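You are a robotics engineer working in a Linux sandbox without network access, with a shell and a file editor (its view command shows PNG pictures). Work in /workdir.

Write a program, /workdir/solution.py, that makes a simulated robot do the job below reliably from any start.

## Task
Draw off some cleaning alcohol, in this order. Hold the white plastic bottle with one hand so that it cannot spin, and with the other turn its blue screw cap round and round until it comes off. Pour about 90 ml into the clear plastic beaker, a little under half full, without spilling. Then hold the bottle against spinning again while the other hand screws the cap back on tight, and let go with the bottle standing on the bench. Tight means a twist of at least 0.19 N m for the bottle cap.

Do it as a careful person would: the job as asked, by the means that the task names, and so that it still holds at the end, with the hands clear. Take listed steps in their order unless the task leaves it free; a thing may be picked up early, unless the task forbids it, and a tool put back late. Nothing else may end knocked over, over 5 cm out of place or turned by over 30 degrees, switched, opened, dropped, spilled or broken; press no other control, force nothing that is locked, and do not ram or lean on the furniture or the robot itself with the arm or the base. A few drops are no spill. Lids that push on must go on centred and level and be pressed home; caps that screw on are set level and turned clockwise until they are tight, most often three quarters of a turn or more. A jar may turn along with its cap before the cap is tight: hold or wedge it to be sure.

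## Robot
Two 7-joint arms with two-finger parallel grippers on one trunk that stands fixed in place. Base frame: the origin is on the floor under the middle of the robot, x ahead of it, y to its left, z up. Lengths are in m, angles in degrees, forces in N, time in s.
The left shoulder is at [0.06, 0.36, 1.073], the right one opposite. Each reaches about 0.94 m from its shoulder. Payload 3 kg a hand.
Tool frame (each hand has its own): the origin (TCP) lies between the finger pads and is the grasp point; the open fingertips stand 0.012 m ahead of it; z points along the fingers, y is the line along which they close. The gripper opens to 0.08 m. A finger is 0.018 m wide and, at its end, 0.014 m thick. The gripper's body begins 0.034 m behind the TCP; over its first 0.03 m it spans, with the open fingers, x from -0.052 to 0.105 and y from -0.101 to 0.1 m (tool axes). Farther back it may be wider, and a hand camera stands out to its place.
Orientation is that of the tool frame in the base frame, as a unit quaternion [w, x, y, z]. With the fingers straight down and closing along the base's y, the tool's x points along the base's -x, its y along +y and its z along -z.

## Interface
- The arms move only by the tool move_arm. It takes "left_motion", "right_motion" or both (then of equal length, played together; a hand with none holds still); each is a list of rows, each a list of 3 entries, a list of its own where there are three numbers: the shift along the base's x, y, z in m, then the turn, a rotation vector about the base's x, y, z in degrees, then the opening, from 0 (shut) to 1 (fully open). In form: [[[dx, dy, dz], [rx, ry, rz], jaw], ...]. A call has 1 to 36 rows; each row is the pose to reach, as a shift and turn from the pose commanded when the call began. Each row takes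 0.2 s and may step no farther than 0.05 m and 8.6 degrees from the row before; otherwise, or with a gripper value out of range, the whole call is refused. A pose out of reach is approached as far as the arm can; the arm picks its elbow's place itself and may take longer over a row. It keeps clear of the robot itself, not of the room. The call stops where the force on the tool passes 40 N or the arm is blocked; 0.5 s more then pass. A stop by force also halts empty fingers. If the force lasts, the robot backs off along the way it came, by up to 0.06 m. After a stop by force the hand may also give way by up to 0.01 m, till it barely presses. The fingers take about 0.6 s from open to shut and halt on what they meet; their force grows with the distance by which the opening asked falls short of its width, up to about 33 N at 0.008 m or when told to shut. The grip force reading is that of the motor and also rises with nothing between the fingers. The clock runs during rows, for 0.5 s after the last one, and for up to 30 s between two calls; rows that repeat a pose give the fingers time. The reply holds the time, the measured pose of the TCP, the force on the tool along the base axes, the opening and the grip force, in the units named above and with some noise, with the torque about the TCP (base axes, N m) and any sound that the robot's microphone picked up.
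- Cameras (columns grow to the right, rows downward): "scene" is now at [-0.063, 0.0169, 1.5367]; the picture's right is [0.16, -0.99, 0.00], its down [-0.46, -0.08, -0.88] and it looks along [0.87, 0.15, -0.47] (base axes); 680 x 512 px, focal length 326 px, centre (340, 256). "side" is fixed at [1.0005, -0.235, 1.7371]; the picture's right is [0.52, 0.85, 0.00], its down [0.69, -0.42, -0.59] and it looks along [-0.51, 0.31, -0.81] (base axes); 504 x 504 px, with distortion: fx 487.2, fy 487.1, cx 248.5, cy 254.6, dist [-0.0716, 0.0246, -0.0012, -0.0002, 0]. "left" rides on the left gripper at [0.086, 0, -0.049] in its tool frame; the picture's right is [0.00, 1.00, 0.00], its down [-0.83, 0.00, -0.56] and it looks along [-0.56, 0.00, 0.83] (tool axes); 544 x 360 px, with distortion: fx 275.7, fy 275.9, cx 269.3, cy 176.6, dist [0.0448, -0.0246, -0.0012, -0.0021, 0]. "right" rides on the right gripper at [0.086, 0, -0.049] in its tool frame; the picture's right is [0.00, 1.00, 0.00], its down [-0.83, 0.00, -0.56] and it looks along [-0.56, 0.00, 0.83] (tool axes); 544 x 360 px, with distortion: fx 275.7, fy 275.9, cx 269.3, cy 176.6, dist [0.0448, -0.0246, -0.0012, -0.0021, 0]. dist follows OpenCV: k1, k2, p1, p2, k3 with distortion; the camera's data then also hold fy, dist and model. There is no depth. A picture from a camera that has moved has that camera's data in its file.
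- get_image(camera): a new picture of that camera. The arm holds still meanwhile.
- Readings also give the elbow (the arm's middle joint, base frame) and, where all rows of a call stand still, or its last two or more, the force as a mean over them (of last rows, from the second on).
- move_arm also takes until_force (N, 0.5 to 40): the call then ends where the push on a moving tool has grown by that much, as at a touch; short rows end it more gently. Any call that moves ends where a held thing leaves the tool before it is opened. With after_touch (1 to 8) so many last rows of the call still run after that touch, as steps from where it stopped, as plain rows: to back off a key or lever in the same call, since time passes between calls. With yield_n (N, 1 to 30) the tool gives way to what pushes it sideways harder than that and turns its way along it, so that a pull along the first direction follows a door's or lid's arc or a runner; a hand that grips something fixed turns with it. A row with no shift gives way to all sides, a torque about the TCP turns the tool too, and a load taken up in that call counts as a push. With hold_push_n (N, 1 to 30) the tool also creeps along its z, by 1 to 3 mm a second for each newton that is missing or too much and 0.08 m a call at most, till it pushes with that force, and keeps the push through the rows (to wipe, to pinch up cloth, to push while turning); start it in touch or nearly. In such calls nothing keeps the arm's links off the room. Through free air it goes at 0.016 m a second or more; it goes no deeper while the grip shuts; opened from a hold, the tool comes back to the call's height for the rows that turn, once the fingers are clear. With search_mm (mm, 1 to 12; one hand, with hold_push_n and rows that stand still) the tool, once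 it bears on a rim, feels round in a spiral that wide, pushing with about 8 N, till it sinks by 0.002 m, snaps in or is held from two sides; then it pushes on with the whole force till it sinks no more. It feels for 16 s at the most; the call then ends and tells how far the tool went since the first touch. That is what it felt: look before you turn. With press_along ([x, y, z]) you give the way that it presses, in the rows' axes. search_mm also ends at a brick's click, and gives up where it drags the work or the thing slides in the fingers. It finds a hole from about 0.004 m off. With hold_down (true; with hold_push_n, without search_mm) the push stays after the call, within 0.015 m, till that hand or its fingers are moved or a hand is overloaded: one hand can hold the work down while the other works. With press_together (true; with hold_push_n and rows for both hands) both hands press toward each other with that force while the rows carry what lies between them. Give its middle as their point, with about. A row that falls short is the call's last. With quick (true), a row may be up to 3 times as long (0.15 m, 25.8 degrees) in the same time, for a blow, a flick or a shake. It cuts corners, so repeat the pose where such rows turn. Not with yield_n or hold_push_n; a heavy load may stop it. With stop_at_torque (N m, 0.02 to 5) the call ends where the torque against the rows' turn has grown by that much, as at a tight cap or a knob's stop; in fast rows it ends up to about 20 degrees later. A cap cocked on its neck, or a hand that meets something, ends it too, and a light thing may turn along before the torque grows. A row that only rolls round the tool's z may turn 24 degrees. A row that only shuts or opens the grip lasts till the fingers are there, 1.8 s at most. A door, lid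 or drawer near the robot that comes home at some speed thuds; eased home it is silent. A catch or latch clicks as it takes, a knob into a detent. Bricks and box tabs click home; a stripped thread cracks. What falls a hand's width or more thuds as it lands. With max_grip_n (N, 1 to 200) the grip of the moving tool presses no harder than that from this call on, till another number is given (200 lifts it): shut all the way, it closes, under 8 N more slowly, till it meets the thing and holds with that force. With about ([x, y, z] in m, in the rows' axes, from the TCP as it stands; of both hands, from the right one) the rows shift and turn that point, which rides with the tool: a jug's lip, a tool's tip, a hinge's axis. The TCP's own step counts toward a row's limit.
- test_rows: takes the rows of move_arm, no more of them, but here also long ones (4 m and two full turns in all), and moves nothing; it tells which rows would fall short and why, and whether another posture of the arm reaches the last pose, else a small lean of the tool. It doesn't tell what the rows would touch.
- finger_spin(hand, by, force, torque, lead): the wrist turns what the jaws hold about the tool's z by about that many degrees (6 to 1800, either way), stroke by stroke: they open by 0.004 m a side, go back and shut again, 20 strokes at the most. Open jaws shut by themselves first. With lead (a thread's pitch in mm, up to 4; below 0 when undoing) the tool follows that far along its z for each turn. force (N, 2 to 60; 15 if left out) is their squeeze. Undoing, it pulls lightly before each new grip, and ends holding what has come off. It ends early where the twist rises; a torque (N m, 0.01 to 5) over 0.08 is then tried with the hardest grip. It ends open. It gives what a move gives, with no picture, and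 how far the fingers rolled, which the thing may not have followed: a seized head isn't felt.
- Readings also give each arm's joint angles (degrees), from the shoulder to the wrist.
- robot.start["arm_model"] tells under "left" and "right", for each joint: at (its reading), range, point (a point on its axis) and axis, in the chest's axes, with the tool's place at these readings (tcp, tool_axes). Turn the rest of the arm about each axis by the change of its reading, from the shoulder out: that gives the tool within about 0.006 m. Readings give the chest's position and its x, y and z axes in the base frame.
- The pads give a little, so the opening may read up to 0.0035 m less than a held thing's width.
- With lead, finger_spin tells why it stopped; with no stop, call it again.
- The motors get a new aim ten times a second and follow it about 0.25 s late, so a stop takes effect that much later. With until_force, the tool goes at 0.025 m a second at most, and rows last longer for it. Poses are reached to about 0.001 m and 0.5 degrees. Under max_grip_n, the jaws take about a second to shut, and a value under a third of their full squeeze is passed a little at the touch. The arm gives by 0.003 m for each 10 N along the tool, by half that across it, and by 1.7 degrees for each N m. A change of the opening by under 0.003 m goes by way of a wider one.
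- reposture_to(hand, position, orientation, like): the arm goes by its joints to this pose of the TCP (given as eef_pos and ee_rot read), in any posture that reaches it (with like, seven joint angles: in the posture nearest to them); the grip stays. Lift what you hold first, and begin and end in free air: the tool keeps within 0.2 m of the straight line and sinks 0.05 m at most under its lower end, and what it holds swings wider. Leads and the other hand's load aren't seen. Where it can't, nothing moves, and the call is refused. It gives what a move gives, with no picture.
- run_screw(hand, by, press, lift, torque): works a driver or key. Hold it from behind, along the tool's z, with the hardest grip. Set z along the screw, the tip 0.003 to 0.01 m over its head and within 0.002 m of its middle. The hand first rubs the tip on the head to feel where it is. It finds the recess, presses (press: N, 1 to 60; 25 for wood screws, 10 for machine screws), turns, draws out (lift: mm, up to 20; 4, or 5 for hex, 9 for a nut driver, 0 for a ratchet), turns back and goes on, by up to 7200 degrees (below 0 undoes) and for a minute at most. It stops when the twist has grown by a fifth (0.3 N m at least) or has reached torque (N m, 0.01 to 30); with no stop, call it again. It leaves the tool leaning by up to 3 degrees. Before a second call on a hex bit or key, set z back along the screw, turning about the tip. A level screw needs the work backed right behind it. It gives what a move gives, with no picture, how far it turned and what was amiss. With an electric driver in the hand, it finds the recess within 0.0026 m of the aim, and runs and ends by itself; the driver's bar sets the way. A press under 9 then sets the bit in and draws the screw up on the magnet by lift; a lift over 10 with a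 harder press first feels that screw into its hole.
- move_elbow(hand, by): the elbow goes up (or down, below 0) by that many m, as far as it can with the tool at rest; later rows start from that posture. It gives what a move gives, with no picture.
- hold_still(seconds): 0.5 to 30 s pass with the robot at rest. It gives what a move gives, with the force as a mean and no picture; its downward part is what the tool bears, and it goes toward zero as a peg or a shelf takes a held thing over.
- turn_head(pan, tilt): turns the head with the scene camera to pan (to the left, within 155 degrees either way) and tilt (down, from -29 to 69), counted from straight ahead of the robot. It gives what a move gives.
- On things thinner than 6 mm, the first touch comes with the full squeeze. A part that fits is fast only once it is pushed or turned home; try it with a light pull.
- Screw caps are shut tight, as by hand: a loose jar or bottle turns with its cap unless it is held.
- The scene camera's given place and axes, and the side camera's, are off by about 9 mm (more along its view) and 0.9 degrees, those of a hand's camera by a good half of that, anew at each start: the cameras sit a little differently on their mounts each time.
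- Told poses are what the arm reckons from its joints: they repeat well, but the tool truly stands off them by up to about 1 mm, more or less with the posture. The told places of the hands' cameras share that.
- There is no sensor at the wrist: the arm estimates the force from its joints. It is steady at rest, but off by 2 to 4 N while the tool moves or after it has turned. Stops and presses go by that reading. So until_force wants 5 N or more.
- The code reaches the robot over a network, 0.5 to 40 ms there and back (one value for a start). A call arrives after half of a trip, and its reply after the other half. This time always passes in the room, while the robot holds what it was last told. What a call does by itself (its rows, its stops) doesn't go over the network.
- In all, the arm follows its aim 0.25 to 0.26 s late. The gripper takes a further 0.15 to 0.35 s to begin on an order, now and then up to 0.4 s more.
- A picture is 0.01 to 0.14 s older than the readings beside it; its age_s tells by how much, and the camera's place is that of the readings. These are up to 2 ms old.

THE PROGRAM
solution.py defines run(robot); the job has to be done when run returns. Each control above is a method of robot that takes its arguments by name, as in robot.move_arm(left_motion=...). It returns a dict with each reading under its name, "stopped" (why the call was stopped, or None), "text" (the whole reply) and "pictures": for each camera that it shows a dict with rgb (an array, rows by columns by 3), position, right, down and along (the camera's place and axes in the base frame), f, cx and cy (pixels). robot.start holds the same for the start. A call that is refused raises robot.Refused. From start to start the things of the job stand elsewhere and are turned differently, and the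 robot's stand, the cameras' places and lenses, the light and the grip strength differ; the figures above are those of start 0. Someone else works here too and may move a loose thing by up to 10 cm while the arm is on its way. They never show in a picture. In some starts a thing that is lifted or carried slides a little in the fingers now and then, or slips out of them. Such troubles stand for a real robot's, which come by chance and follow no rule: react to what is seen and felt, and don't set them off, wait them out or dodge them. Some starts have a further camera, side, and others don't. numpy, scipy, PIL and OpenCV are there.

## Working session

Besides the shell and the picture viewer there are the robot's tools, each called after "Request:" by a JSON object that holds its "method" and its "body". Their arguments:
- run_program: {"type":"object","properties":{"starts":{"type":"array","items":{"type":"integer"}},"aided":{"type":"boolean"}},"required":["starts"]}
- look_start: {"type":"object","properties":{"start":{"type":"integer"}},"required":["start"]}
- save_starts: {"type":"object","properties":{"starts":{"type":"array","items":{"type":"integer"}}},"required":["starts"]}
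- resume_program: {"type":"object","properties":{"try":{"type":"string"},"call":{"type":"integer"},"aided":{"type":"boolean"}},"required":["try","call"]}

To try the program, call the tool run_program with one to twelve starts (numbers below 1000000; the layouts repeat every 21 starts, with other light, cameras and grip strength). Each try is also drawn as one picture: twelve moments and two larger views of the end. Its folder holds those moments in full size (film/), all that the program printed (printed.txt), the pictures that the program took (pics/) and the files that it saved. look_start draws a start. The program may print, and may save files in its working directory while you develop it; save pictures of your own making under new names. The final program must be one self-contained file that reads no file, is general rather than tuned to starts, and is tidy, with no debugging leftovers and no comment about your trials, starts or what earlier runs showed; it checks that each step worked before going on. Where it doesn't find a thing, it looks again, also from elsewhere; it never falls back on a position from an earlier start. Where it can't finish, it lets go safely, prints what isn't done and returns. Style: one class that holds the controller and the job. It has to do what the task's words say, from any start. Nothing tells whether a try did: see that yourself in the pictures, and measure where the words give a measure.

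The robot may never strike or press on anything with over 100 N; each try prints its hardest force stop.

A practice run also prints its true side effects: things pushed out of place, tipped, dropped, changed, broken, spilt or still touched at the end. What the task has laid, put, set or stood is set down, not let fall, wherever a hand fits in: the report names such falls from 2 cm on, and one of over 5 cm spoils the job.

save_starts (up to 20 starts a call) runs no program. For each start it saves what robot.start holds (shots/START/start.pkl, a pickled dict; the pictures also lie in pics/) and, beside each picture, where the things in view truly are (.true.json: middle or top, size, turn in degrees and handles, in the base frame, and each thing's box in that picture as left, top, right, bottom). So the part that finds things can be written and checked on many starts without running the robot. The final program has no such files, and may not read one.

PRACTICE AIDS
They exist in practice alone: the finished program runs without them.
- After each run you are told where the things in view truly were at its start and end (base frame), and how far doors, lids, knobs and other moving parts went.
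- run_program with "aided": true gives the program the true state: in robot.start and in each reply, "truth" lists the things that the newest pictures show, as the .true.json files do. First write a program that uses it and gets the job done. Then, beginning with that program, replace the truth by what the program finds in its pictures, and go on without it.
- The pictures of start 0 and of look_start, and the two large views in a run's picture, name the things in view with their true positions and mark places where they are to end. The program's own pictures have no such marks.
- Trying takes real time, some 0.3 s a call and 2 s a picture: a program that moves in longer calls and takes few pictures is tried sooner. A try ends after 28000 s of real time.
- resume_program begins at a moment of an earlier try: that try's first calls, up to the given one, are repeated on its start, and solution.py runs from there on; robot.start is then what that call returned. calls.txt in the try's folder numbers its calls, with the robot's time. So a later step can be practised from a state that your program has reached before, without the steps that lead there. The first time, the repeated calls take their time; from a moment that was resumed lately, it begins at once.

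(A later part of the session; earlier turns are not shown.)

View /workdir/dev/m0.png

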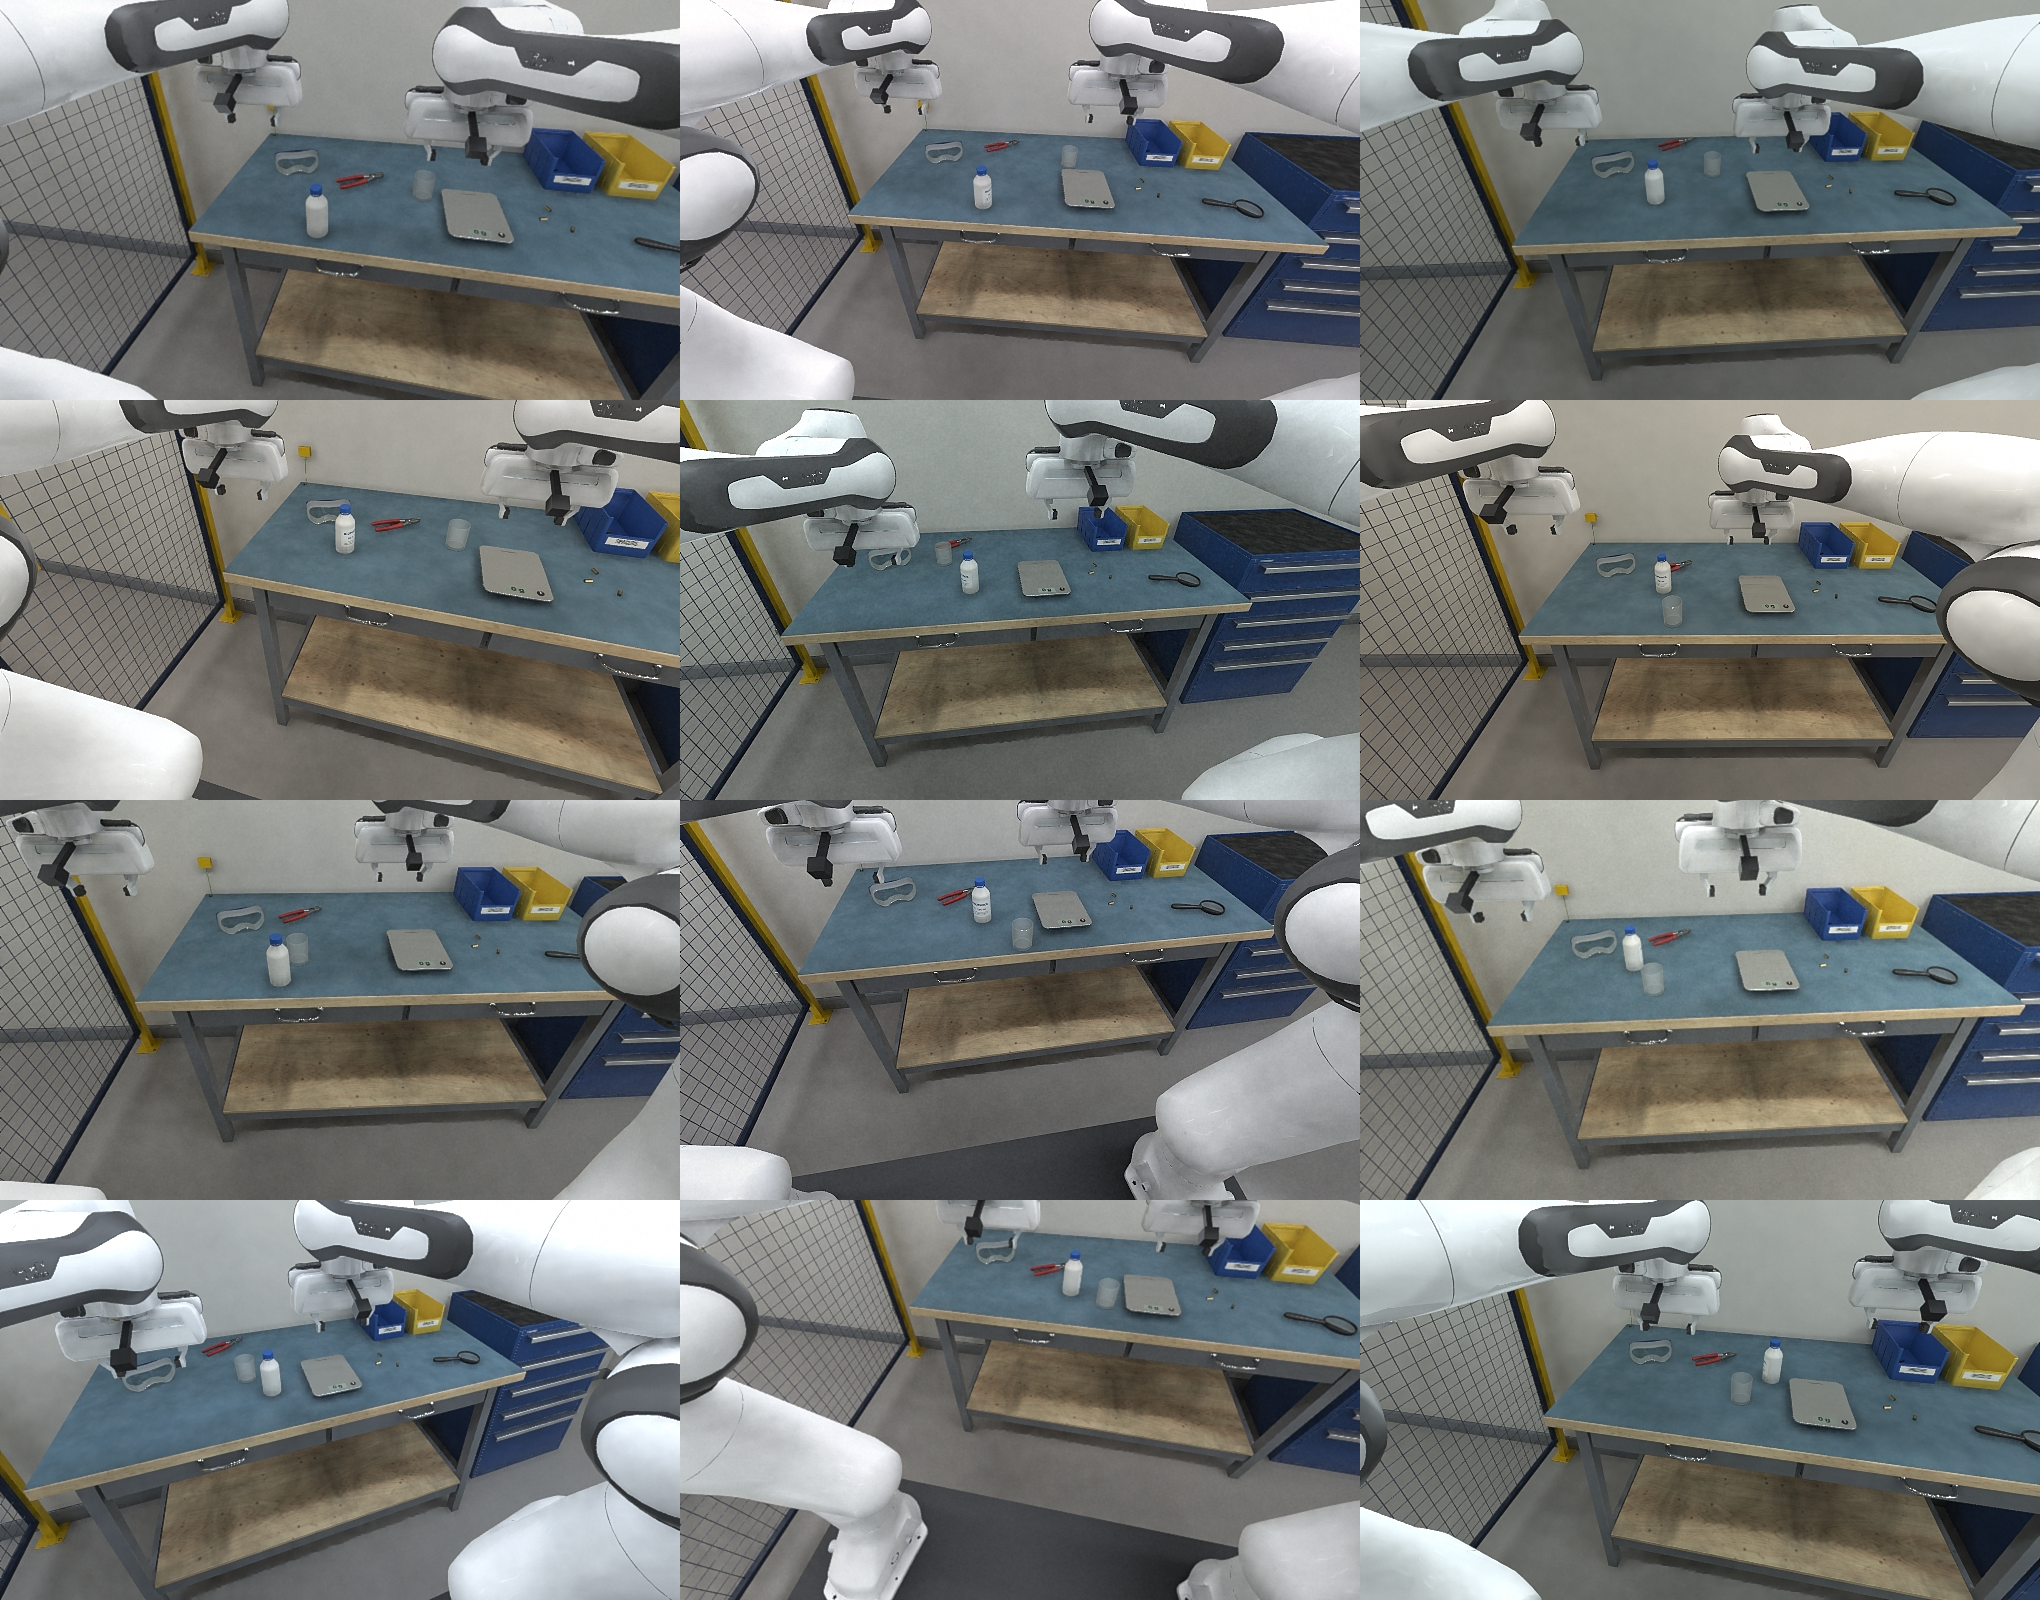

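View /workdir/dev/m1.png

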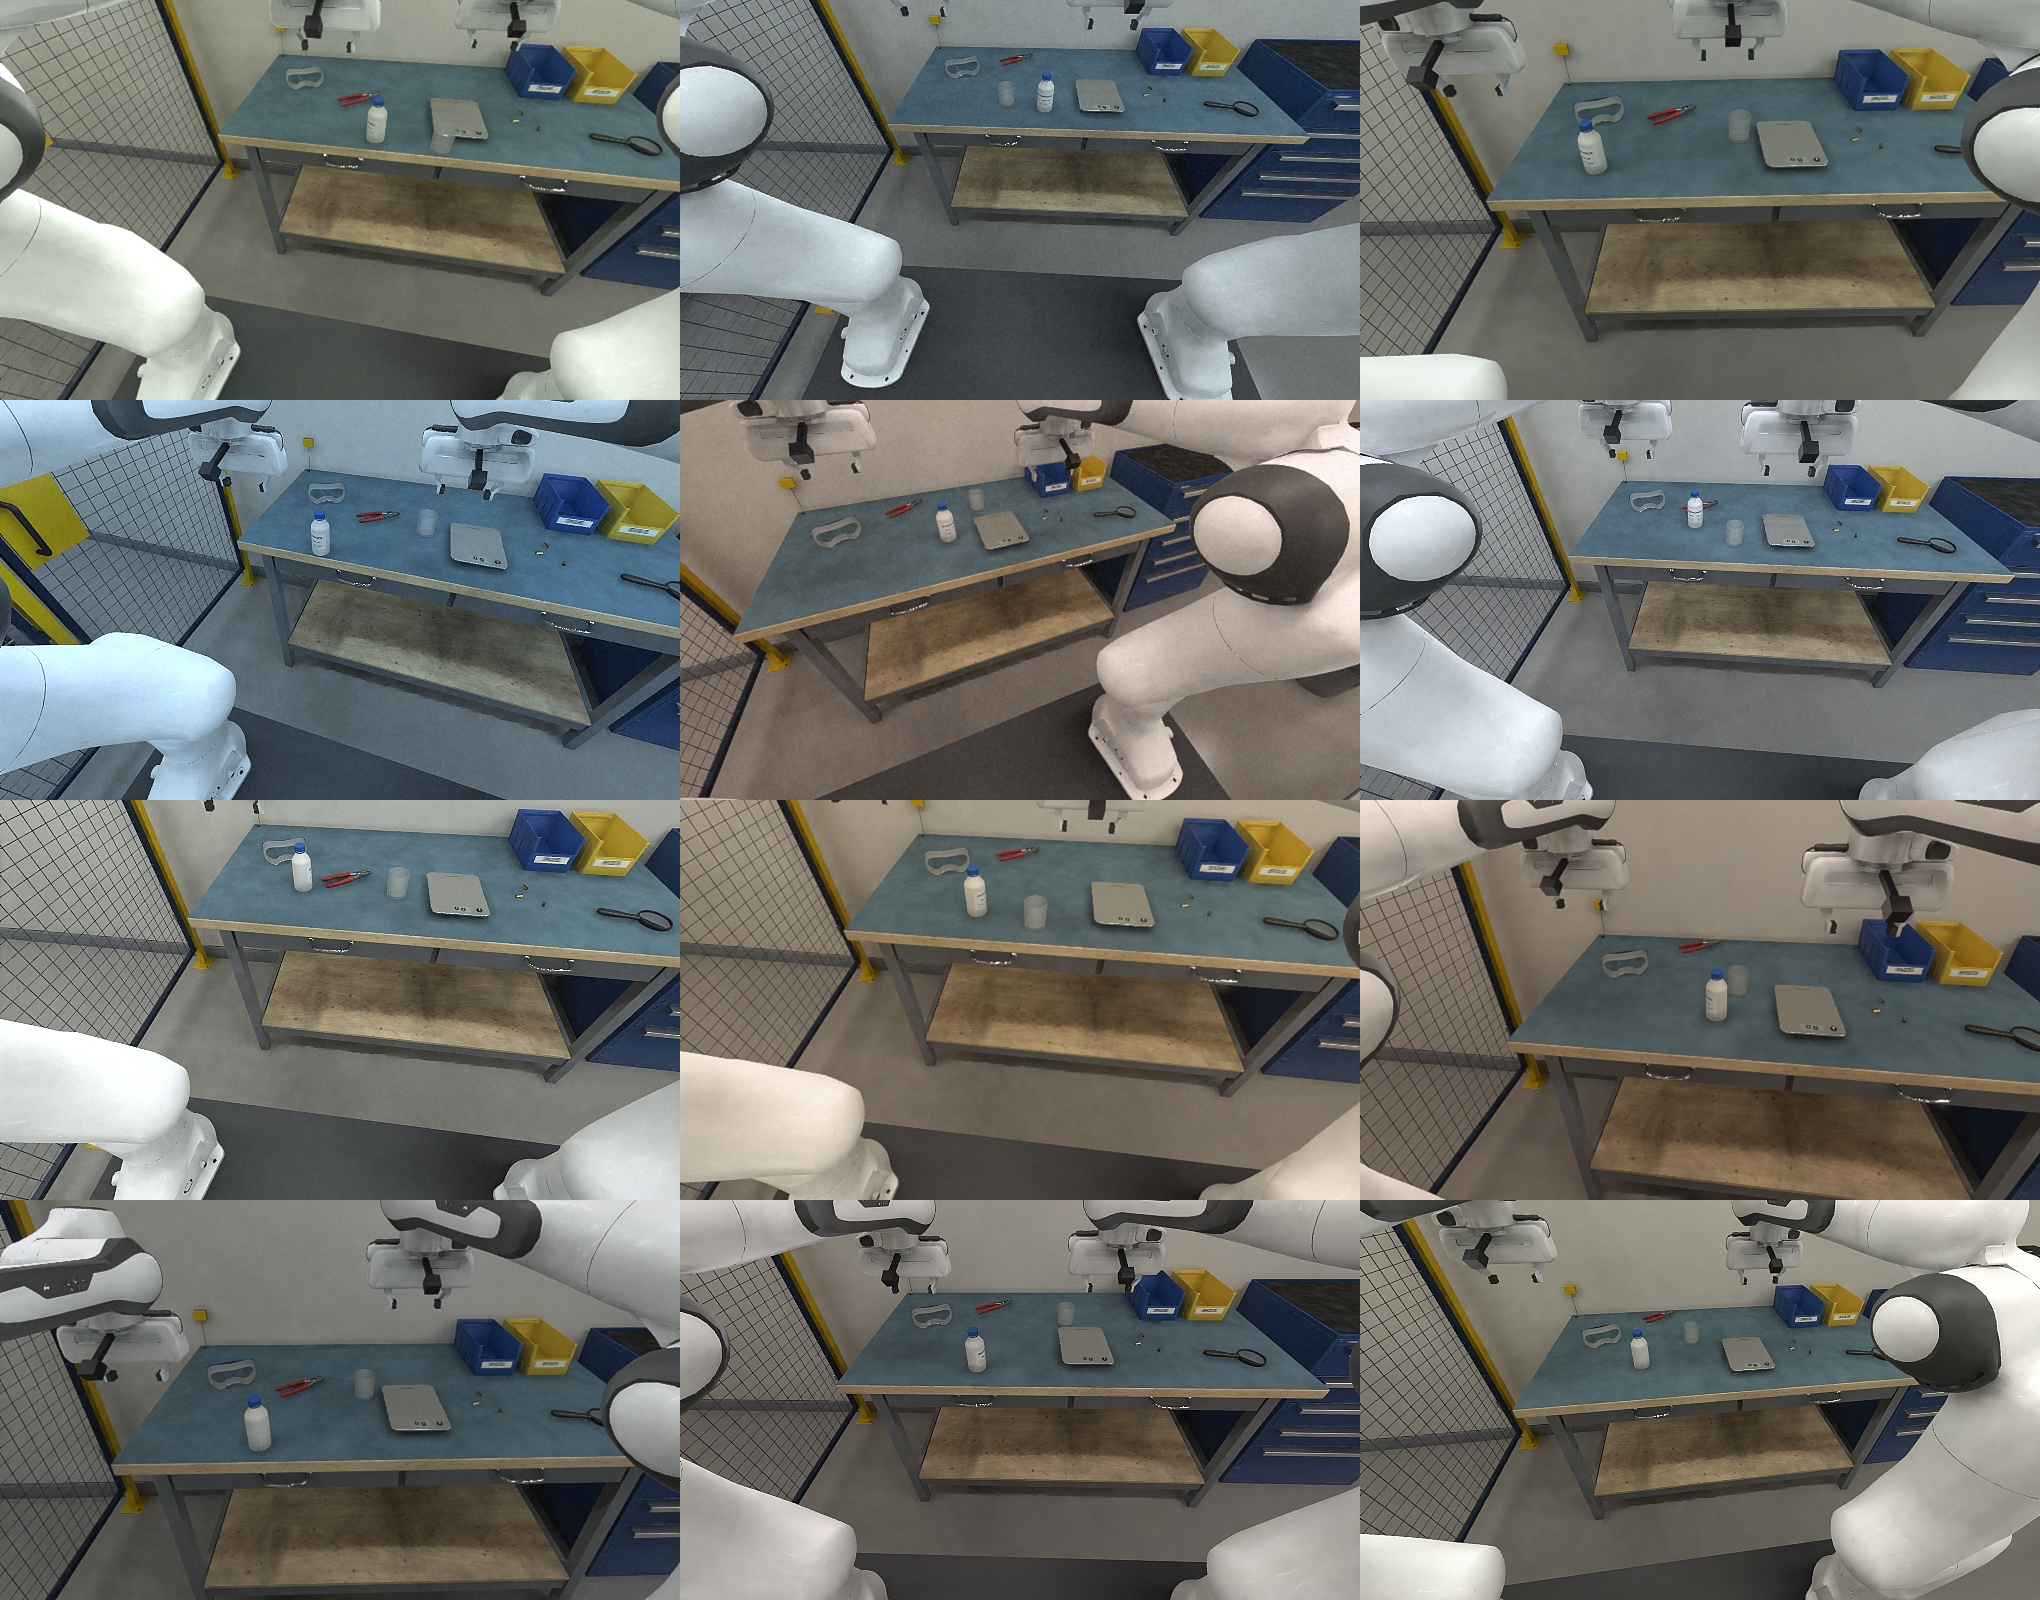

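```bash
cd /workdir; cat > dev/base.py <<'E'
import numpy as np, cv2, json, pickle, time
from scipy.spatial.transform import Rotation as Rot
from PIL import Image
def rv(v): return Rot.from_rotvec(np.radians(v)).as_matrix()
def q2R(q): return Rot.from_quat([q[1],q[2],q[3],q[0]]).as_matrix()
def R2q(R):
    q=Rot.from_matrix(R).as_quat(); return [float(q[3]),float(q[0]),float(q[1]),float(q[2])]
DOWN=np.diag([-1.,1,-1])
def side_R(bearing,pitch):
    b,p=np.radians([bearing,pitch])
    z=np.array([np.cos(b)*np.cos(p),np.sin(b)*np.cos(p),-np.sin(p)])
    y=np.array([np.sin(b),-np.cos(b),0]); x=np.cross(y,z)
    return np.column_stack([x,y,z])
class Arm:
    def __init__(s,start,hand):
        m=start['arm_model'][hand]; c=np.array(start['chest position'])
        s.q0=np.radians(m['at']); s.lim=np.radians(m['range']); s.pt=np.array(m['point'])+c
        s.ax=np.array(m['axis']); s.ax/=np.linalg.norm(s.ax,axis=1)[:,None]
        s.tcp=np.array(m['tcp'])+c; s.R0=Rot.from_matrix(np.array(m['tool_axes']).T).as_matrix()
        s.K=[np.array([[0,-a[2],a[1]],[a[2],0,-a[0]],[-a[1],a[0],0]]) for a in s.ax]
    def fk(s,q):
        q=np.atleast_2d(q); n=len(q)
        R=np.tile(np.eye(3),(n,1,1)); t=np.zeros((n,3)); P=np.zeros((n,7,3)); A=np.zeros((n,7,3))
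        for i in range(7):
            P[:,i]=R@s.pt[i]+t; A[:,i]=R@s.ax[i]
            d=(q[:,i]-s.q0[i])[:,None,None]
            Ri=np.eye(3)+np.sin(d)*s.K[i]+(1-np.cos(d))*(s.K[i]@s.K[i])
            R=R@Ri; t=P[:,i]-R@s.pt[i]
        return R@s.tcp+t,R@s.R0,P,A
    def ik(s,p,R,q,it=60,margin=0.03):
        q=np.atleast_2d(q).copy()
        for _ in range(it):
            pp,RR,P,A=s.fk(q)
            e=np.concatenate([p-pp,0.3*Rot.from_matrix(R@RR.transpose(0,2,1)).as_rotvec()],1)
            J=np.concatenate([np.cross(A,pp[:,None]-P),0.3*A],2).transpose(0,2,1)
            dq=(J.transpose(0,2,1)@np.linalg.solve(J@J.transpose(0,2,1)+1e-4*np.eye(6),e[...,None]))[...,0]
            dq*=np.minimum(1,0.3/np.maximum(np.abs(dq).max(1),1e-9))[:,None]
            q=np.clip(q+dq,s.lim[:,0]+margin,s.lim[:,1]-margin)
        return q,np.linalg.norm(e,axis=1)
def K_of(c): return np.array([[c['f'],0,c['cx']],[0,c.get('fy',c['f']),c['cy']],[0,0,1.]]),np.array(c.get('dist',np.zeros(5)),float)
def project(c,X):
    M=np.array([c['right'],c['down'],c['along']]); Y=(np.atleast_2d(X)-c['position'])@M.T
    K,d=K_of(c); return cv2.projectPoints(Y,np.zeros(3),np.zeros(3),K,d)[0][:,0]
def rays(c,uv):
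    K,d=K_of(c); n=cv2.undistortPoints(np.array(uv,float).reshape(-1,1,2),K,d)[:,0]
    return np.c_[n,np.ones(len(n))]@np.array([c['right'],c['down'],c['along']])
class Ctl:
    def __init__(s,robot):
        s.r=robot; s.last=robot.start; s.n=0
        s.p={};s.R={};s.jaw={}
        for h in('left','right'):
            s.sync(h); s.jaw[h]=1.0 if s.last[h+'_gripper_width']>0.075 else 0.0
        if 'arm_model' in robot.start: s.arm={h:Arm(robot.start,h) for h in('left','right')}
    def sync(s,h):
        s.p[h]=np.array(s.last[h+'_eef_pos']); s.R[h]=q2R(s.last[h+'_ee_rot'])
    def show(s,tag,h):
        o=s.last
        print(tag,'t',o['clock'],'stop',o['stopped'],o[h+'_eef_pos'],'F',o[h+'_contact_force'],'T',o[h+'_wrist_torque'],'w',o[h+'_gripper_width'],o[h+'_grip_force'],'q',o[h+'_joint angles'],{k:v for k,v in o.items() if 'sound' in k or 'mean' in k})
    def path(s,h,poses,**kw):
        for i in range(0,len(poses),36):
            ch=poses[i:i+36]
            rows=[[(p-s.p[h]).tolist(),np.degrees(Rot.from_matrix(R@s.R[h].T).as_rotvec()).tolist(),float(j)] for p,R,j in ch]
            s.last=s.r.move_arm(**{h+'_motion':rows},**kw)
            s.p[h],s.R[h],s.jaw[h]=ch[-1]
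            if s.last['stopped']:
                s.sync(h); break
        return s.last
    def go(s,h,p=None,R=None,jaw=None,step=0.03,turn=7,**kw):
        p=s.p[h] if p is None else np.array(p,float); R=s.R[h] if R is None else R; jaw=s.jaw[h] if jaw is None else jaw
        w=Rot.from_matrix(R@s.R[h].T).as_rotvec()
        n=max(1,int(np.ceil(max(np.linalg.norm(p-s.p[h])/step,np.degrees(np.linalg.norm(w))/turn))))
        return s.path(h,[(s.p[h]+(p-s.p[h])*k/n,Rot.from_rotvec(w*k/n).as_matrix()@s.R[h],jaw) for k in range(1,n+1)],**kw)
    def repost(s,h,p,R,like=None):
        kw={} if like is None else {'like':[float(x) for x in like]}
        s.last=s.r.reposture_to(hand=h,position=[float(x) for x in p],orientation=R2q(R),**kw); s.sync(h); return s.last
    def pic(s,cam,name):
        o=s.r.get_image(camera=cam); c=o['pictures'][cam]
        pickle.dump({'cam':c,'o':{k:v for k,v in o.items() if k!='pictures'}},open(name+'.pkl','wb'))
        s.truth={t['name']:t for t in o.get('truth',[])}
        return c
E
cat > dev/e1.py <<'E'
def run(robot):
    c=Ctl(robot)
    print([m for m in dir(robot) if not m.startswith('_')])
    print(robot.start.get('truth'))
    t=time.time(); o=c.go('left',[0.45,0.3,1.25]); print(time.time()-t); print(o['text']); print(list(o), list(o['pictures']))
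    o=robot.test_rows(left_motion=[[[0.6,0,0],[0,0,0],1]]); print(o)
    # left: horizontal, camera on top
    R=side_R(-45,0); p=np.array([0.52,0.28,1.15])
    q,e=c.arm['left'].ik(p,R,np.radians([0,10,0,130,-120,60,0])); print(np.degrees(q),e)
    q2,e=c.arm['left'].ik(p,R,np.radians([0,10,0,130,120,60,0])); print(np.degrees(q2),e)
    o=c.go('left',[0.5,0.15,1.2],side_R(-90,0)); c.show('side','left'); print(o['text'])
    o=robot.turn_head(pan=10,tilt=30)
    c.pic('scene','s1'); c.pic('side','d1')
    # right camera looks at left hand from the front
    c.go('right',[0.5,-0.12,1.3],rv([45,0,0])@rv([0,0,90])@DOWN); c.show('r','right')
    c.pic('right','r1')
    c.pic('left','l1')
    c.go('right',[0.5,-0.08,1.05],DOWN); c.show('r','right')
    c.pic('left','l2')
    c.go('right',[0.5,-0.08,1.05],rv([0,0,-90])@DOWN); c.show('r','right')
    c.pic('left','l3')
    o=robot.hold_still(seconds=2); print(o['text'])
E
cat dev/base.py dev/e1.py > solution.py
```

```text
(no output)
```

Request:
{"method": "run_program", "body": {"starts": [0], "aided": true}}

```text
start 0: the program ran to its end; ended at 21 s after 14 calls; force stops 0; side effects: none; picture: runs/003_start0/film.png
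truly, at the start (base frame, m): isopropanol bottle middle [0.61, 0.19, 0.976], turned 91.0 degrees; plastic beaker middle [0.827, -0.106, 0.942], turned -100.0 degrees; bottle cap middle [0.61, 0.19, 1.045], turned 91.0 degrees; parts scale tare button middle [0.662, -0.305, 0.921], slid to -0.0 (shut 0.0, open 0.002)
truly, at the end (base frame, m): isopropanol bottle middle [0.61, 0.19, 0.976], turned 91.0 degrees; plastic beaker middle [0.827, -0.106, 0.942], turned -100.0 degrees; bottle cap middle [0.61, 0.19, 1.045], turned 91.0 degrees; parts scale tare button middle [0.662, -0.305, 0.921], slid to -0.0 (shut 0.0, open 0.002); parts scale middle [0.748, -0.25, 0.911], turned -90.0 degrees; left rework bench drawer middle [0.746, 0.129, 0.778], slid to 0.0 (shut 0.0, open 0.415); pliers middle [0.873, 0.095, 0.91], turned -60.0 degrees
truly, parts that move: parts scale tare button slides from 0 (shut) to 2 (open) mm: -0 at the start, -0 to -0 on the way, -0 at the end; left rework bench drawer slides from 0 (shut) to 415 (open) mm: 0 at the start, 0 to 0 on the way, 0 at the end
n': [0.0, 0.002]}], 'pictures': {}}
[[ -87.3556181   -97.28112661   82.89660386  166.44322169 -162.28112661
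   115.43951722  111.46474599]] [0.10179127]
[[ -2.81279    -28.68215281  -1.98585732 157.35283007 117.46513248
   59.0468566   43.2143849 ]] [4.71596336e-16]
side t 5.2 stop None [0.5003, 0.1501, 1.1997] F [0.7, 1.3, 3.7] T [0.65, 0.01, 0.06] w 0.08 0.2 q [4.2, -13.8, -3.4, 138.3, 89.7, 88.8, 55.7] {}
clock: 5.2
left_eef_pos: [0.5003, 0.1501, 1.1997]
left_ee_rot: [0.501, 0.501, -0.5, 0.498]
left_contact_force: [0.7, 1.3, 3.7]
left_wrist_torque: [0.65, 0.01, 0.06]
left_gripper_width: 0.08
left_grip_force: 0.2
left_joint angles: [4.2, -13.8, -3.4, 138.3, 89.7, 88.8, 55.7]
left_elbow: [0.0652, 0.3651, 1.4]
right_eef_pos: [0.4717, -0.1123, 1.2535]
right_ee_rot: [0.0, -0.001, 1.0, 0.0]
right_contact_force: [-0.4, 0.1, 0.6]
right_wrist_torque: [-0.16, -0.05, -0.13]
right_gripper_width: 0.08
right_grip_force: 0.1
right_joint angles: [20.4, -14.0, 9.1, 107.0, 2.2, 86.9, 29.1]
right_elbow: [0.058, -0.3471, 1.399]
left joints allow a turn about the tool's z of: [260.0, -60.0]
chest position: [-0.0002, -0.0001, 1.0729]
chest axes: [[1.0, 0.0, 0.0], [0.0, 1.0, 0.0], [0.0, 0.0, 1.0]]
head pan, tilt: [9.5, 28.1]
r t 9.8 stop None [0.4998, -0.12, 1.3007] F [-0.5, -1.9, 0.0] T [-0.24, 0.4, 0.1] w 0.08 0.1 q [39.1, -21.2, -20.1, 116.2, 37.1, 70.8, -79.2] {}
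r t 13.3 stop None [0.4999, -0.0801, 1.0502] F [-0.9, -0.1, -0.4] T [-0.09, -0.32, -0.21] w 0.08 0.1 q [21.3, -3.2, 11.0, 125.4, 0.8, 57.8, 32.2] {}
r t 18.3 stop None [0.4997, -0.08, 1.0505] F [-0.7, 1.0, 1.5] T [0.21, -0.48, -0.41] w 0.08 0.0 q [-59.5, -41.9, 80.2, 122.6, 43.6, 72.1, 91.1] {}
clock: 20.8
left_eef_pos: [0.5001, 0.1504, 1.1999]
left_ee_rot: [-0.5, -0.5, 0.501, -0.499]
left_contact_force: [0.4, -0.9, 3.7]
left_mean force: [0.34, -0.89, 3.67]
left_wrist_torque: [0.72, -0.04, 0.05]
left_gripper_width: 0.08
left_grip_force: 0.1
left_joint angles: [4.1, -13.8, -3.4, 138.3, 89.6, 88.8, 55.6]
left_elbow: [0.0652, 0.3651, 1.4]
right_eef_pos: [0.4996, -0.0798, 1.0504]
right_ee_rot: [0.001, 0.706, 0.708, 0.0]
right_contact_force: [-1.1, 1.6, 1.7]
right_mean force: [-1.02, 1.44, 1.69]
right_wrist_torque: [0.07, -0.66, -0.26]
right_gripper_width: 0.08
right_grip_force: 0.0
right_joint angles: [-59.5, -41.8, 80.2, 122.6, 43.6, 72.0, 91.0]
right_elbow: [0.028, -0.1459, 1.3179]
chest position: [-0.0001, -0.0002, 1.0729]
chest axes: [[1.0, 0.0, 0.0], [0.0, 1.0, 0.0], [0.0, 0.0, 1.0]]
head pan, tilt: [9.9, 30.1]
```

```bash
cd /workdir; ls runs/003_start0 runs/003_start0/*/; cut -c1-700 runs/003_start0/printed.txt | grep -v '^\(left_\|right_\|chest\)' | head -14; cat runs/003_start0/calls.txt | cut -c1-200; python3 - <<'E'
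import pickle
from PIL import Image
d='/workdir/runs/003_start0/'
W=Image.new('RGB',(544*2,360*2+400))
for i,n in enumerate(['r1','l1','l2','l3']):
    W.paste(Image.fromarray(pickle.load(open(d+n+'.pkl','rb'))['cam']['rgb']),((i%2)*544,(i//2)*360))
W.paste(Image.fromarray(pickle.load(open(d+'s1.pkl','rb'))['cam']['rgb']),(0,720))
W.paste(Image.fromarray(pickle.load(open(d+'d1.pkl','rb'))['cam']['rgb']),(584,720))
W.save('/workdir/dev/v.png')
E
```

```text
runs/003_start0:
calls.txt
d1.pkl
film
film.png
l1.pkl
l2.pkl
l3.pkl
pics
printed.txt
r1.pkl
s1.pkl
solution.py

runs/003_start0/film/:
00_0s.png
01_0s.png
02_5s.png
03_5s.png
04_6s.png
05_6s.png
06_13s.png
07_13s.png
08_21s.png
09_21s.png
10_21s.png
11_21s.png

runs/003_start0/pics/:
000_left.json
000_left.png
000_right.json
000_right.png
000_scene.json
000_scene.png
000_side.json
000_side.png
006_scene.json
006_scene.png
007_side.json
007_side.png
009_right.json
009_right.png
010_left.json
010_left.png
013_left.json
013_left.png
015_left.json
015_left.png
['Refused', 'start']
[{'name': 'isopropanol bottle', 'centre': [0.61, 0.19, 0.976], 'size': [0.058, 0.058, 0.148], 'yaw': 91.0, 'tilt': 0, 'foot_top_z': [0.902, 1.05]}, {'name': 'plastic beaker', 'centre': [0.827, -0.106, 0.942], 'size': [0.064, 0.062, 0.08], 'yaw': -100.0, 'tilt': 0, 'foot_top_z': [0.902, 0.982]}, {'name': 'bottle cap', 'centre': [0.61, 0.19, 1.045], 'size': [0.032, 0.032, 0.016], 'yaw': 91.0, 'tilt': 0, 'foot_top_z': [1.037, 1.053]}, {'name': 'parts scale tare button', 'centre': [0.662, -0.305, 0.921], 'handles': [[0.662, -0.305, 0.923]], 'moves': 'slides', 'axis': [0.0, 0.0, -1.0], 'now': -0.0, 'shut_open': [0.0, 0.002]}]
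1.10369873046875
clock: 1.0
left joints allow a turn about the tool's z of: [290.0, -180.0]
head pan, tilt: [9.5, 28.1]
['stopped', 'text', 'clock', 'left_eef_pos', 'left_ee_rot', 'left_contact_force', 'left_wrist_torque', 'left_gripper_width', 'left_grip_force', 'left_joint angles', 'left_elbow', 'right_eef_pos', 'right_ee_rot', 'right_contact_force', 'right_wrist_torque', 'right_gripper_width', 'right_grip_force', 'right_joint angles', 'right_elbow', "left joints allow a turn about the tool's z of", 'chest position', 'chest axes', 'head pan, tilt', 'truth', 'pictures'] []
{'stopped': None, 'text': 'left hand would fall short: row 1 (row 1: the arm is stretched; short by 0.297 m and 0.0 degrees; no clear posture reaches the last pose from here)', 'left hand would fall short': 'row 1 (row 1: the arm is stretched; short by 0.297 m and 0.0 degrees; no clear posture reaches the last pose from here)', 'truth': [{'name': 'isopropanol bottle', 'centre': [0.61, 0.19, 0.976], 'size': [0.058, 0.058, 0.148], 'yaw': 91.0, 'tilt': 0, 'foot_top_z': [0.902, 1.05]}, {'name': 'plastic beaker', 'centre': [0.827, -0.106, 0.942], 'size': [0.064, 0.062, 0.08], 'yaw': -100.0, 'tilt': 0, 'foot_top_z': [0.902, 0.982]}, {'name': 'bottle cap', 'centre': [0.61, 0.19, 1.045], 'size': [0.
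[[ -87.3556181   -97.28112661   82.89660386  166.44322169 -162.28112661
   115.43951722  111.46474599]] [0.10179127]
[[ -2.81279    -28.68215281  -1.98585732 157.35283007 117.46513248
   59.0468566   43.2143849 ]] [4.71596336e-16]
side t 5.2 stop None [0.5003, 0.1501, 1.1997] F [0.7, 1.3, 3.7] T [0.65, 0.01, 0.06] w 0.08 0.2 q [4.2, -13.8, -3.4, 138.3, 89.7, 88.8, 55.7] {}
clock: 5.2
1 1.0 s move_arm
2 1.0 s test_rows
3 5.2 s move_arm
4 6.2 s turn_head
5 6.2 s get_image
6 6.2 s get_image
7 9.8 s move_arm
8 9.8 s get_image
9 9.8 s get_image
10 13.3 s move_arm
11 13.3 s get_image
12 18.3 s move_arm
13 18.3 s get_image
14 20.8 s hold_still
```

View /workdir/dev/v.png

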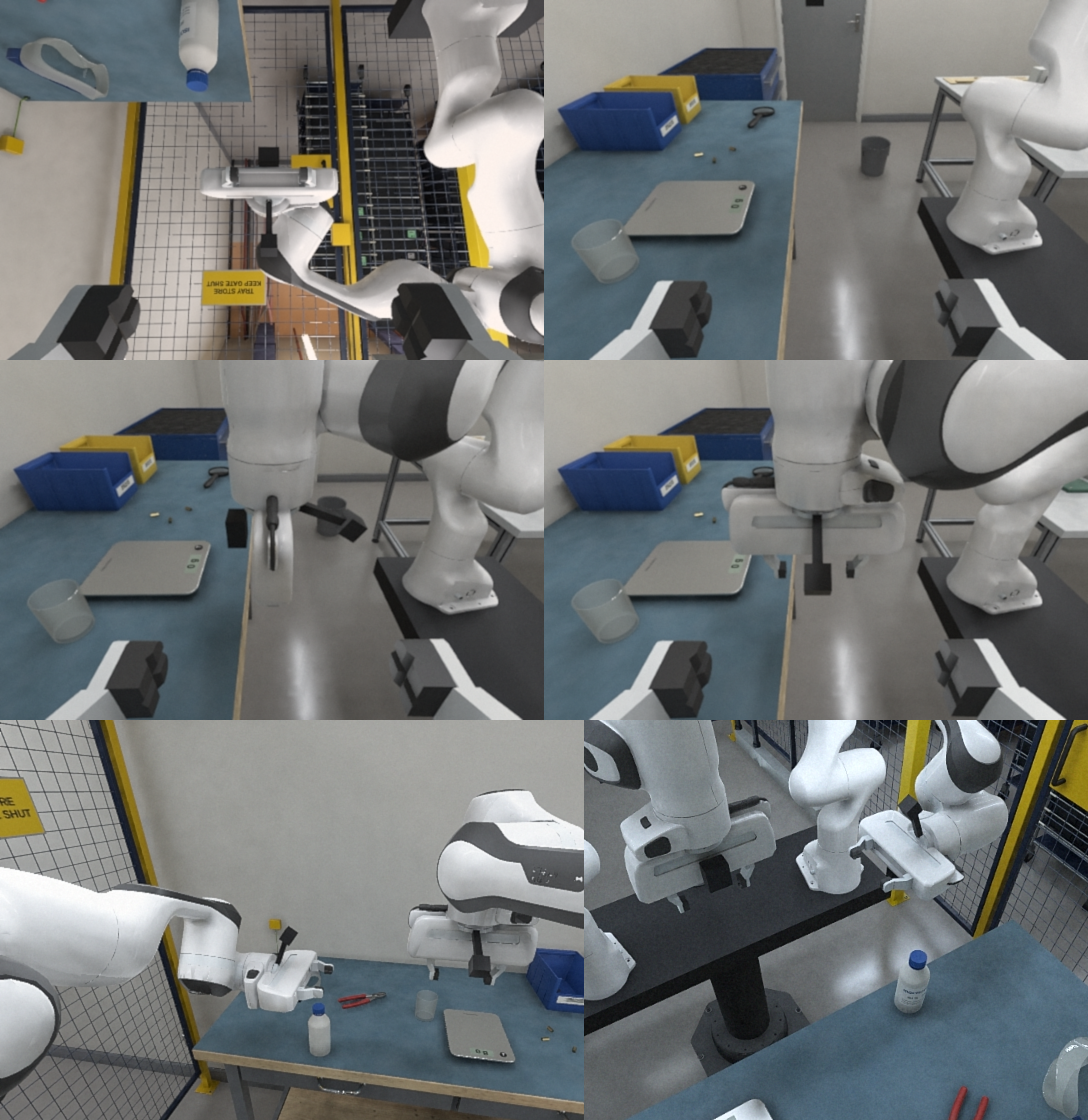

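```bash
cd /workdir; cat > dev/e2.py <<'E'
def tr(c,tag=''):
    for t in c.last.get('truth',[]):
        if t['name'] in('isopropanol bottle','bottle cap','plastic beaker'): print('   ',tag,{k:v for k,v in t.items() if k not in('box',)})
def run(robot):
    c=Ctl(robot)
    T={t['name']:t for t in robot.start['truth']}
    b=np.array(T['isopropanol bottle']['centre']); b[2]=0.902
    R=side_R(-70,0); z=R[:,2]; up=np.array([0,0,1.])
    robot.turn_head(pan=0,tilt=35)
    g=b+up*0.062-0.001*z
    c.go('left',g-0.12*z+up*0.15,R); c.show('pre','left'); c.pic('left','l0')
    c.go('left',g-0.10*z,R); c.show('pre','left'); c.pic('left','l1')
    c.go('left',g-0.05*z,R); c.show('pre','left'); c.pic('left','l2')
    c.go('left',g,R,step=0.01); c.show('at','left'); c.pic('left','l3')
    c.go('left',jaw=0); c.show('shut','left'); c.pic('left','l4')
    Rr=rv([0,0,110])@DOWN
    c.go('right',b+up*0.25,Rr); c.show('r','right'); c.pic('right','r0')
    c.go('right',b+up*0.18,Rr,jaw=0.6); c.show('r','right'); c.pic('right','r1')
    c.go('right',b+up*0.147,Rr,step=0.01,until_force=8); c.show('r','right'); c.pic('right','r2'); c.pic('scene','s2')
    c.go('right',jaw=0); c.show('shut','right'); c.show('   ','left'); tr(c)
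    for i in range(6):
        c.go('right',R=rv([0,0,5])@c.R['right']); c.show('turn','right'); tr(c)
    c.go('right',jaw=0.55); c.go('right',R=Rr); c.show('back','right')
    c.last=robot.finger_spin(hand='right',by=-720,force=30,lead=-3); print(c.last['text']); tr(c)
    c.pic('scene','s3'); c.pic('left','l5'); c.pic('right','r3')
E
cat dev/base.py dev/e2.py > solution.py
cat > dev/mont.py <<'E'
import sys,pickle,glob
from PIL import Image
d=sorted(glob.glob('/workdir/runs/*'))[-1] if sys.argv[1]=='-' else glob.glob('/workdir/runs/'+sys.argv[1]+'*')[0]
ims=[]
for n in sys.argv[2:]:
    im=Image.fromarray(pickle.load(open(d+'/'+n+'.pkl','rb'))['cam']['rgb'])
    if im.size==(680,512): im=im.crop((204,150,476,330)).resize((544,360),Image.BICUBIC)
    if im.size==(504,504): im=im.crop((0,100,504,460))
    ims.append(im)
nc=3 if len(ims)>4 else 2
W=Image.new('RGB',(544*nc,360*((len(ims)+nc-1)//nc)))
for i,im in enumerate(ims): W.paste(im,((i%nc)*544,(i//nc)*360))
W.save('/workdir/dev/v.png')
E
```

```text
(no output)
```

Request:
{"method": "run_program", "body": {"starts": [12], "aided": true}}

```text
start 12: the program ran to its end; ended at 50 s after 31 calls; force stops 0; side effects: ipa bottle is still touched; ipa bottle/cap is still touched; picture: runs/004_start12/film.png
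truly, at the start (base frame, m): isopropanol bottle middle [0.657, 0.022, 0.976], turned -172.0 degrees; plastic beaker middle [0.634, -0.181, 0.942], turned -112.0 degrees; bottle cap middle [0.657, 0.022, 1.045], turned -172.0 degrees; parts scale tare button middle [0.712, -0.305, 0.921], slid to -0.0 (shut 0.0, open 0.002); parts scale middle [0.798, -0.25, 0.911], turned -90.0 degrees; brass spacer middle [0.821, -0.45, 0.906], turned 15.0 degrees
truly, at the end (base frame, m): isopropanol bottle middle [0.656, 0.022, 0.976], turned -173.0 degrees; plastic beaker middle [0.634, -0.181, 0.942], turned -112.0 degrees; bottle cap middle [0.656, 0.021, 1.054], turned 167.0 degrees; pliers middle [0.878, 0.095, 0.91], turned -60.0 degrees; left rework bench drawer middle [0.796, 0.129, 0.778], slid to 0.0 (shut 0.0, open 0.415); parts scale middle [0.798, -0.25, 0.911], turned -90.0 degrees; parts scale tare button middle [0.712, -0.305, 0.921], slid to -0.0 (shut 0.0, open 0.002); safety goggles middle [0.998, 0.35, 0.939], turned -70.0 degrees
truly, parts that move: parts scale tare button slides from 0 (shut) to 2 (open) mm: -0 at the start, -0 to -0 on the way, -0 at the end; left rework bench drawer slides from 0 (shut) to 415 (open) mm: 0 at the start, 0 to 0 on the way, 0 at the end
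propanol bottle', 'centre': [0.657, 0.022, 0.976], 'size': [0.058, 0.058, 0.148], 'yaw': -173.0, 'tilt': 0, 'foot_top_z': [0.902, 1.05]}
     {'name': 'plastic beaker', 'centre': [0.634, -0.181, 0.942], 'size': [0.064, 0.062, 0.08], 'yaw': -112.0, 'tilt': 0, 'foot_top_z': [0.902, 0.982]}
     {'name': 'bottle cap', 'centre': [0.657, 0.022, 1.046], 'size': [0.032, 0.032, 0.016], 'yaw': -148.0, 'tilt': 0, 'foot_top_z': [1.038, 1.054]}
turn t 24.0 stop None [0.6565, 0.0223, 1.0495] F [-0.7, -0.6, -0.3] T [0.23, 0.11, -0.18] w 0.0304 42.7 q [13.4, 32.6, 25.9, 78.8, -14.3, 71.7, -99.7] {}
     {'name': 'isopropanol bottle', 'centre': [0.657, 0.022, 0.976], 'size': [0.058, 0.058, 0.148], 'yaw': -173.0, 'tilt': 0, 'foot_top_z': [0.902, 1.05]}
     {'name': 'plastic beaker', 'centre': [0.634, -0.181, 0.942], 'size': [0.064, 0.062, 0.08], 'yaw': -112.0, 'tilt': 0, 'foot_top_z': [0.902, 0.982]}
     {'name': 'bottle cap', 'centre': [0.657, 0.022, 1.046], 'size': [0.032, 0.032, 0.016], 'yaw': -143.0, 'tilt': 0, 'foot_top_z': [1.038, 1.054]}
back t 26.6 stop None [0.6567, 0.0226, 1.0493] F [2.1, 0.5, -1.2] T [-0.03, 0.29, -0.27] w 0.0445 0.0 q [16.7, 31.9, 21.4, 78.8, -11.6, 71.4, -71.2] {}
clock: 50.4
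left_eef_pos: [0.6562, 0.0223, 0.9644]
left_ee_rot: [0.404, 0.581, -0.406, 0.579]
left_contact_force: [-0.9, -1.8, 0.8]
left_wrist_torque: [0.31, -0.18, -0.17]
left_gripper_width: 0.0559
left_grip_force: 42.5
left_joint angles: [18.0, 28.7, 0.1, 116.6, 122.7, 69.2, 28.7]
left_elbow: [0.273, 0.291, 1.3111]
right_eef_pos: [0.6565, 0.0212, 1.057]
right_ee_rot: [0.001, 0.867, 0.498, 0.0]
right_contact_force: [1.0, -0.2, -2.1]
right_wrist_torque: [0.23, 0.01, -0.11]
right_gripper_width: 0.0308
right_grip_force: 25.0
right_joint angles: [3.0, 36.5, 41.5, 77.3, -24.1, 75.1, -194.7]
right_elbow: [0.294, -0.293, 1.29]
chest position: [-0.0001, 0.0, 1.073]
chest axes: [[1.0, 0.0, 0.0], [0.0, 1.0, 0.0], [0.0, 0.0, 1.0]]
head pan, tilt: [-0.1, 34.9]
fingers rolled: -310.0
strokes: 3
stopped: it has come off its thread and is still held
     {'name': 'isopropanol bottle', 'centre': [0.656, 0.022, 0.976], 'size': [0.058, 0.058, 0.148], 'yaw': -173.0, 'tilt': 0, 'foot_top_z': [0.902, 1.05]}
     {'name': 'plastic beaker', 'centre': [0.634, -0.181, 0.942], 'size': [0.064, 0.062, 0.08], 'yaw': -112.0, 'tilt': 0, 'foot_top_z': [0.902, 0.982]}
     {'name': 'bottle cap', 'centre': [0.656, 0.021, 1.054], 'size': [0.032, 0.032, 0.016], 'yaw': 167.0, 'tilt': 0, 'foot_top_z': [1.046, 1.062]}
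```

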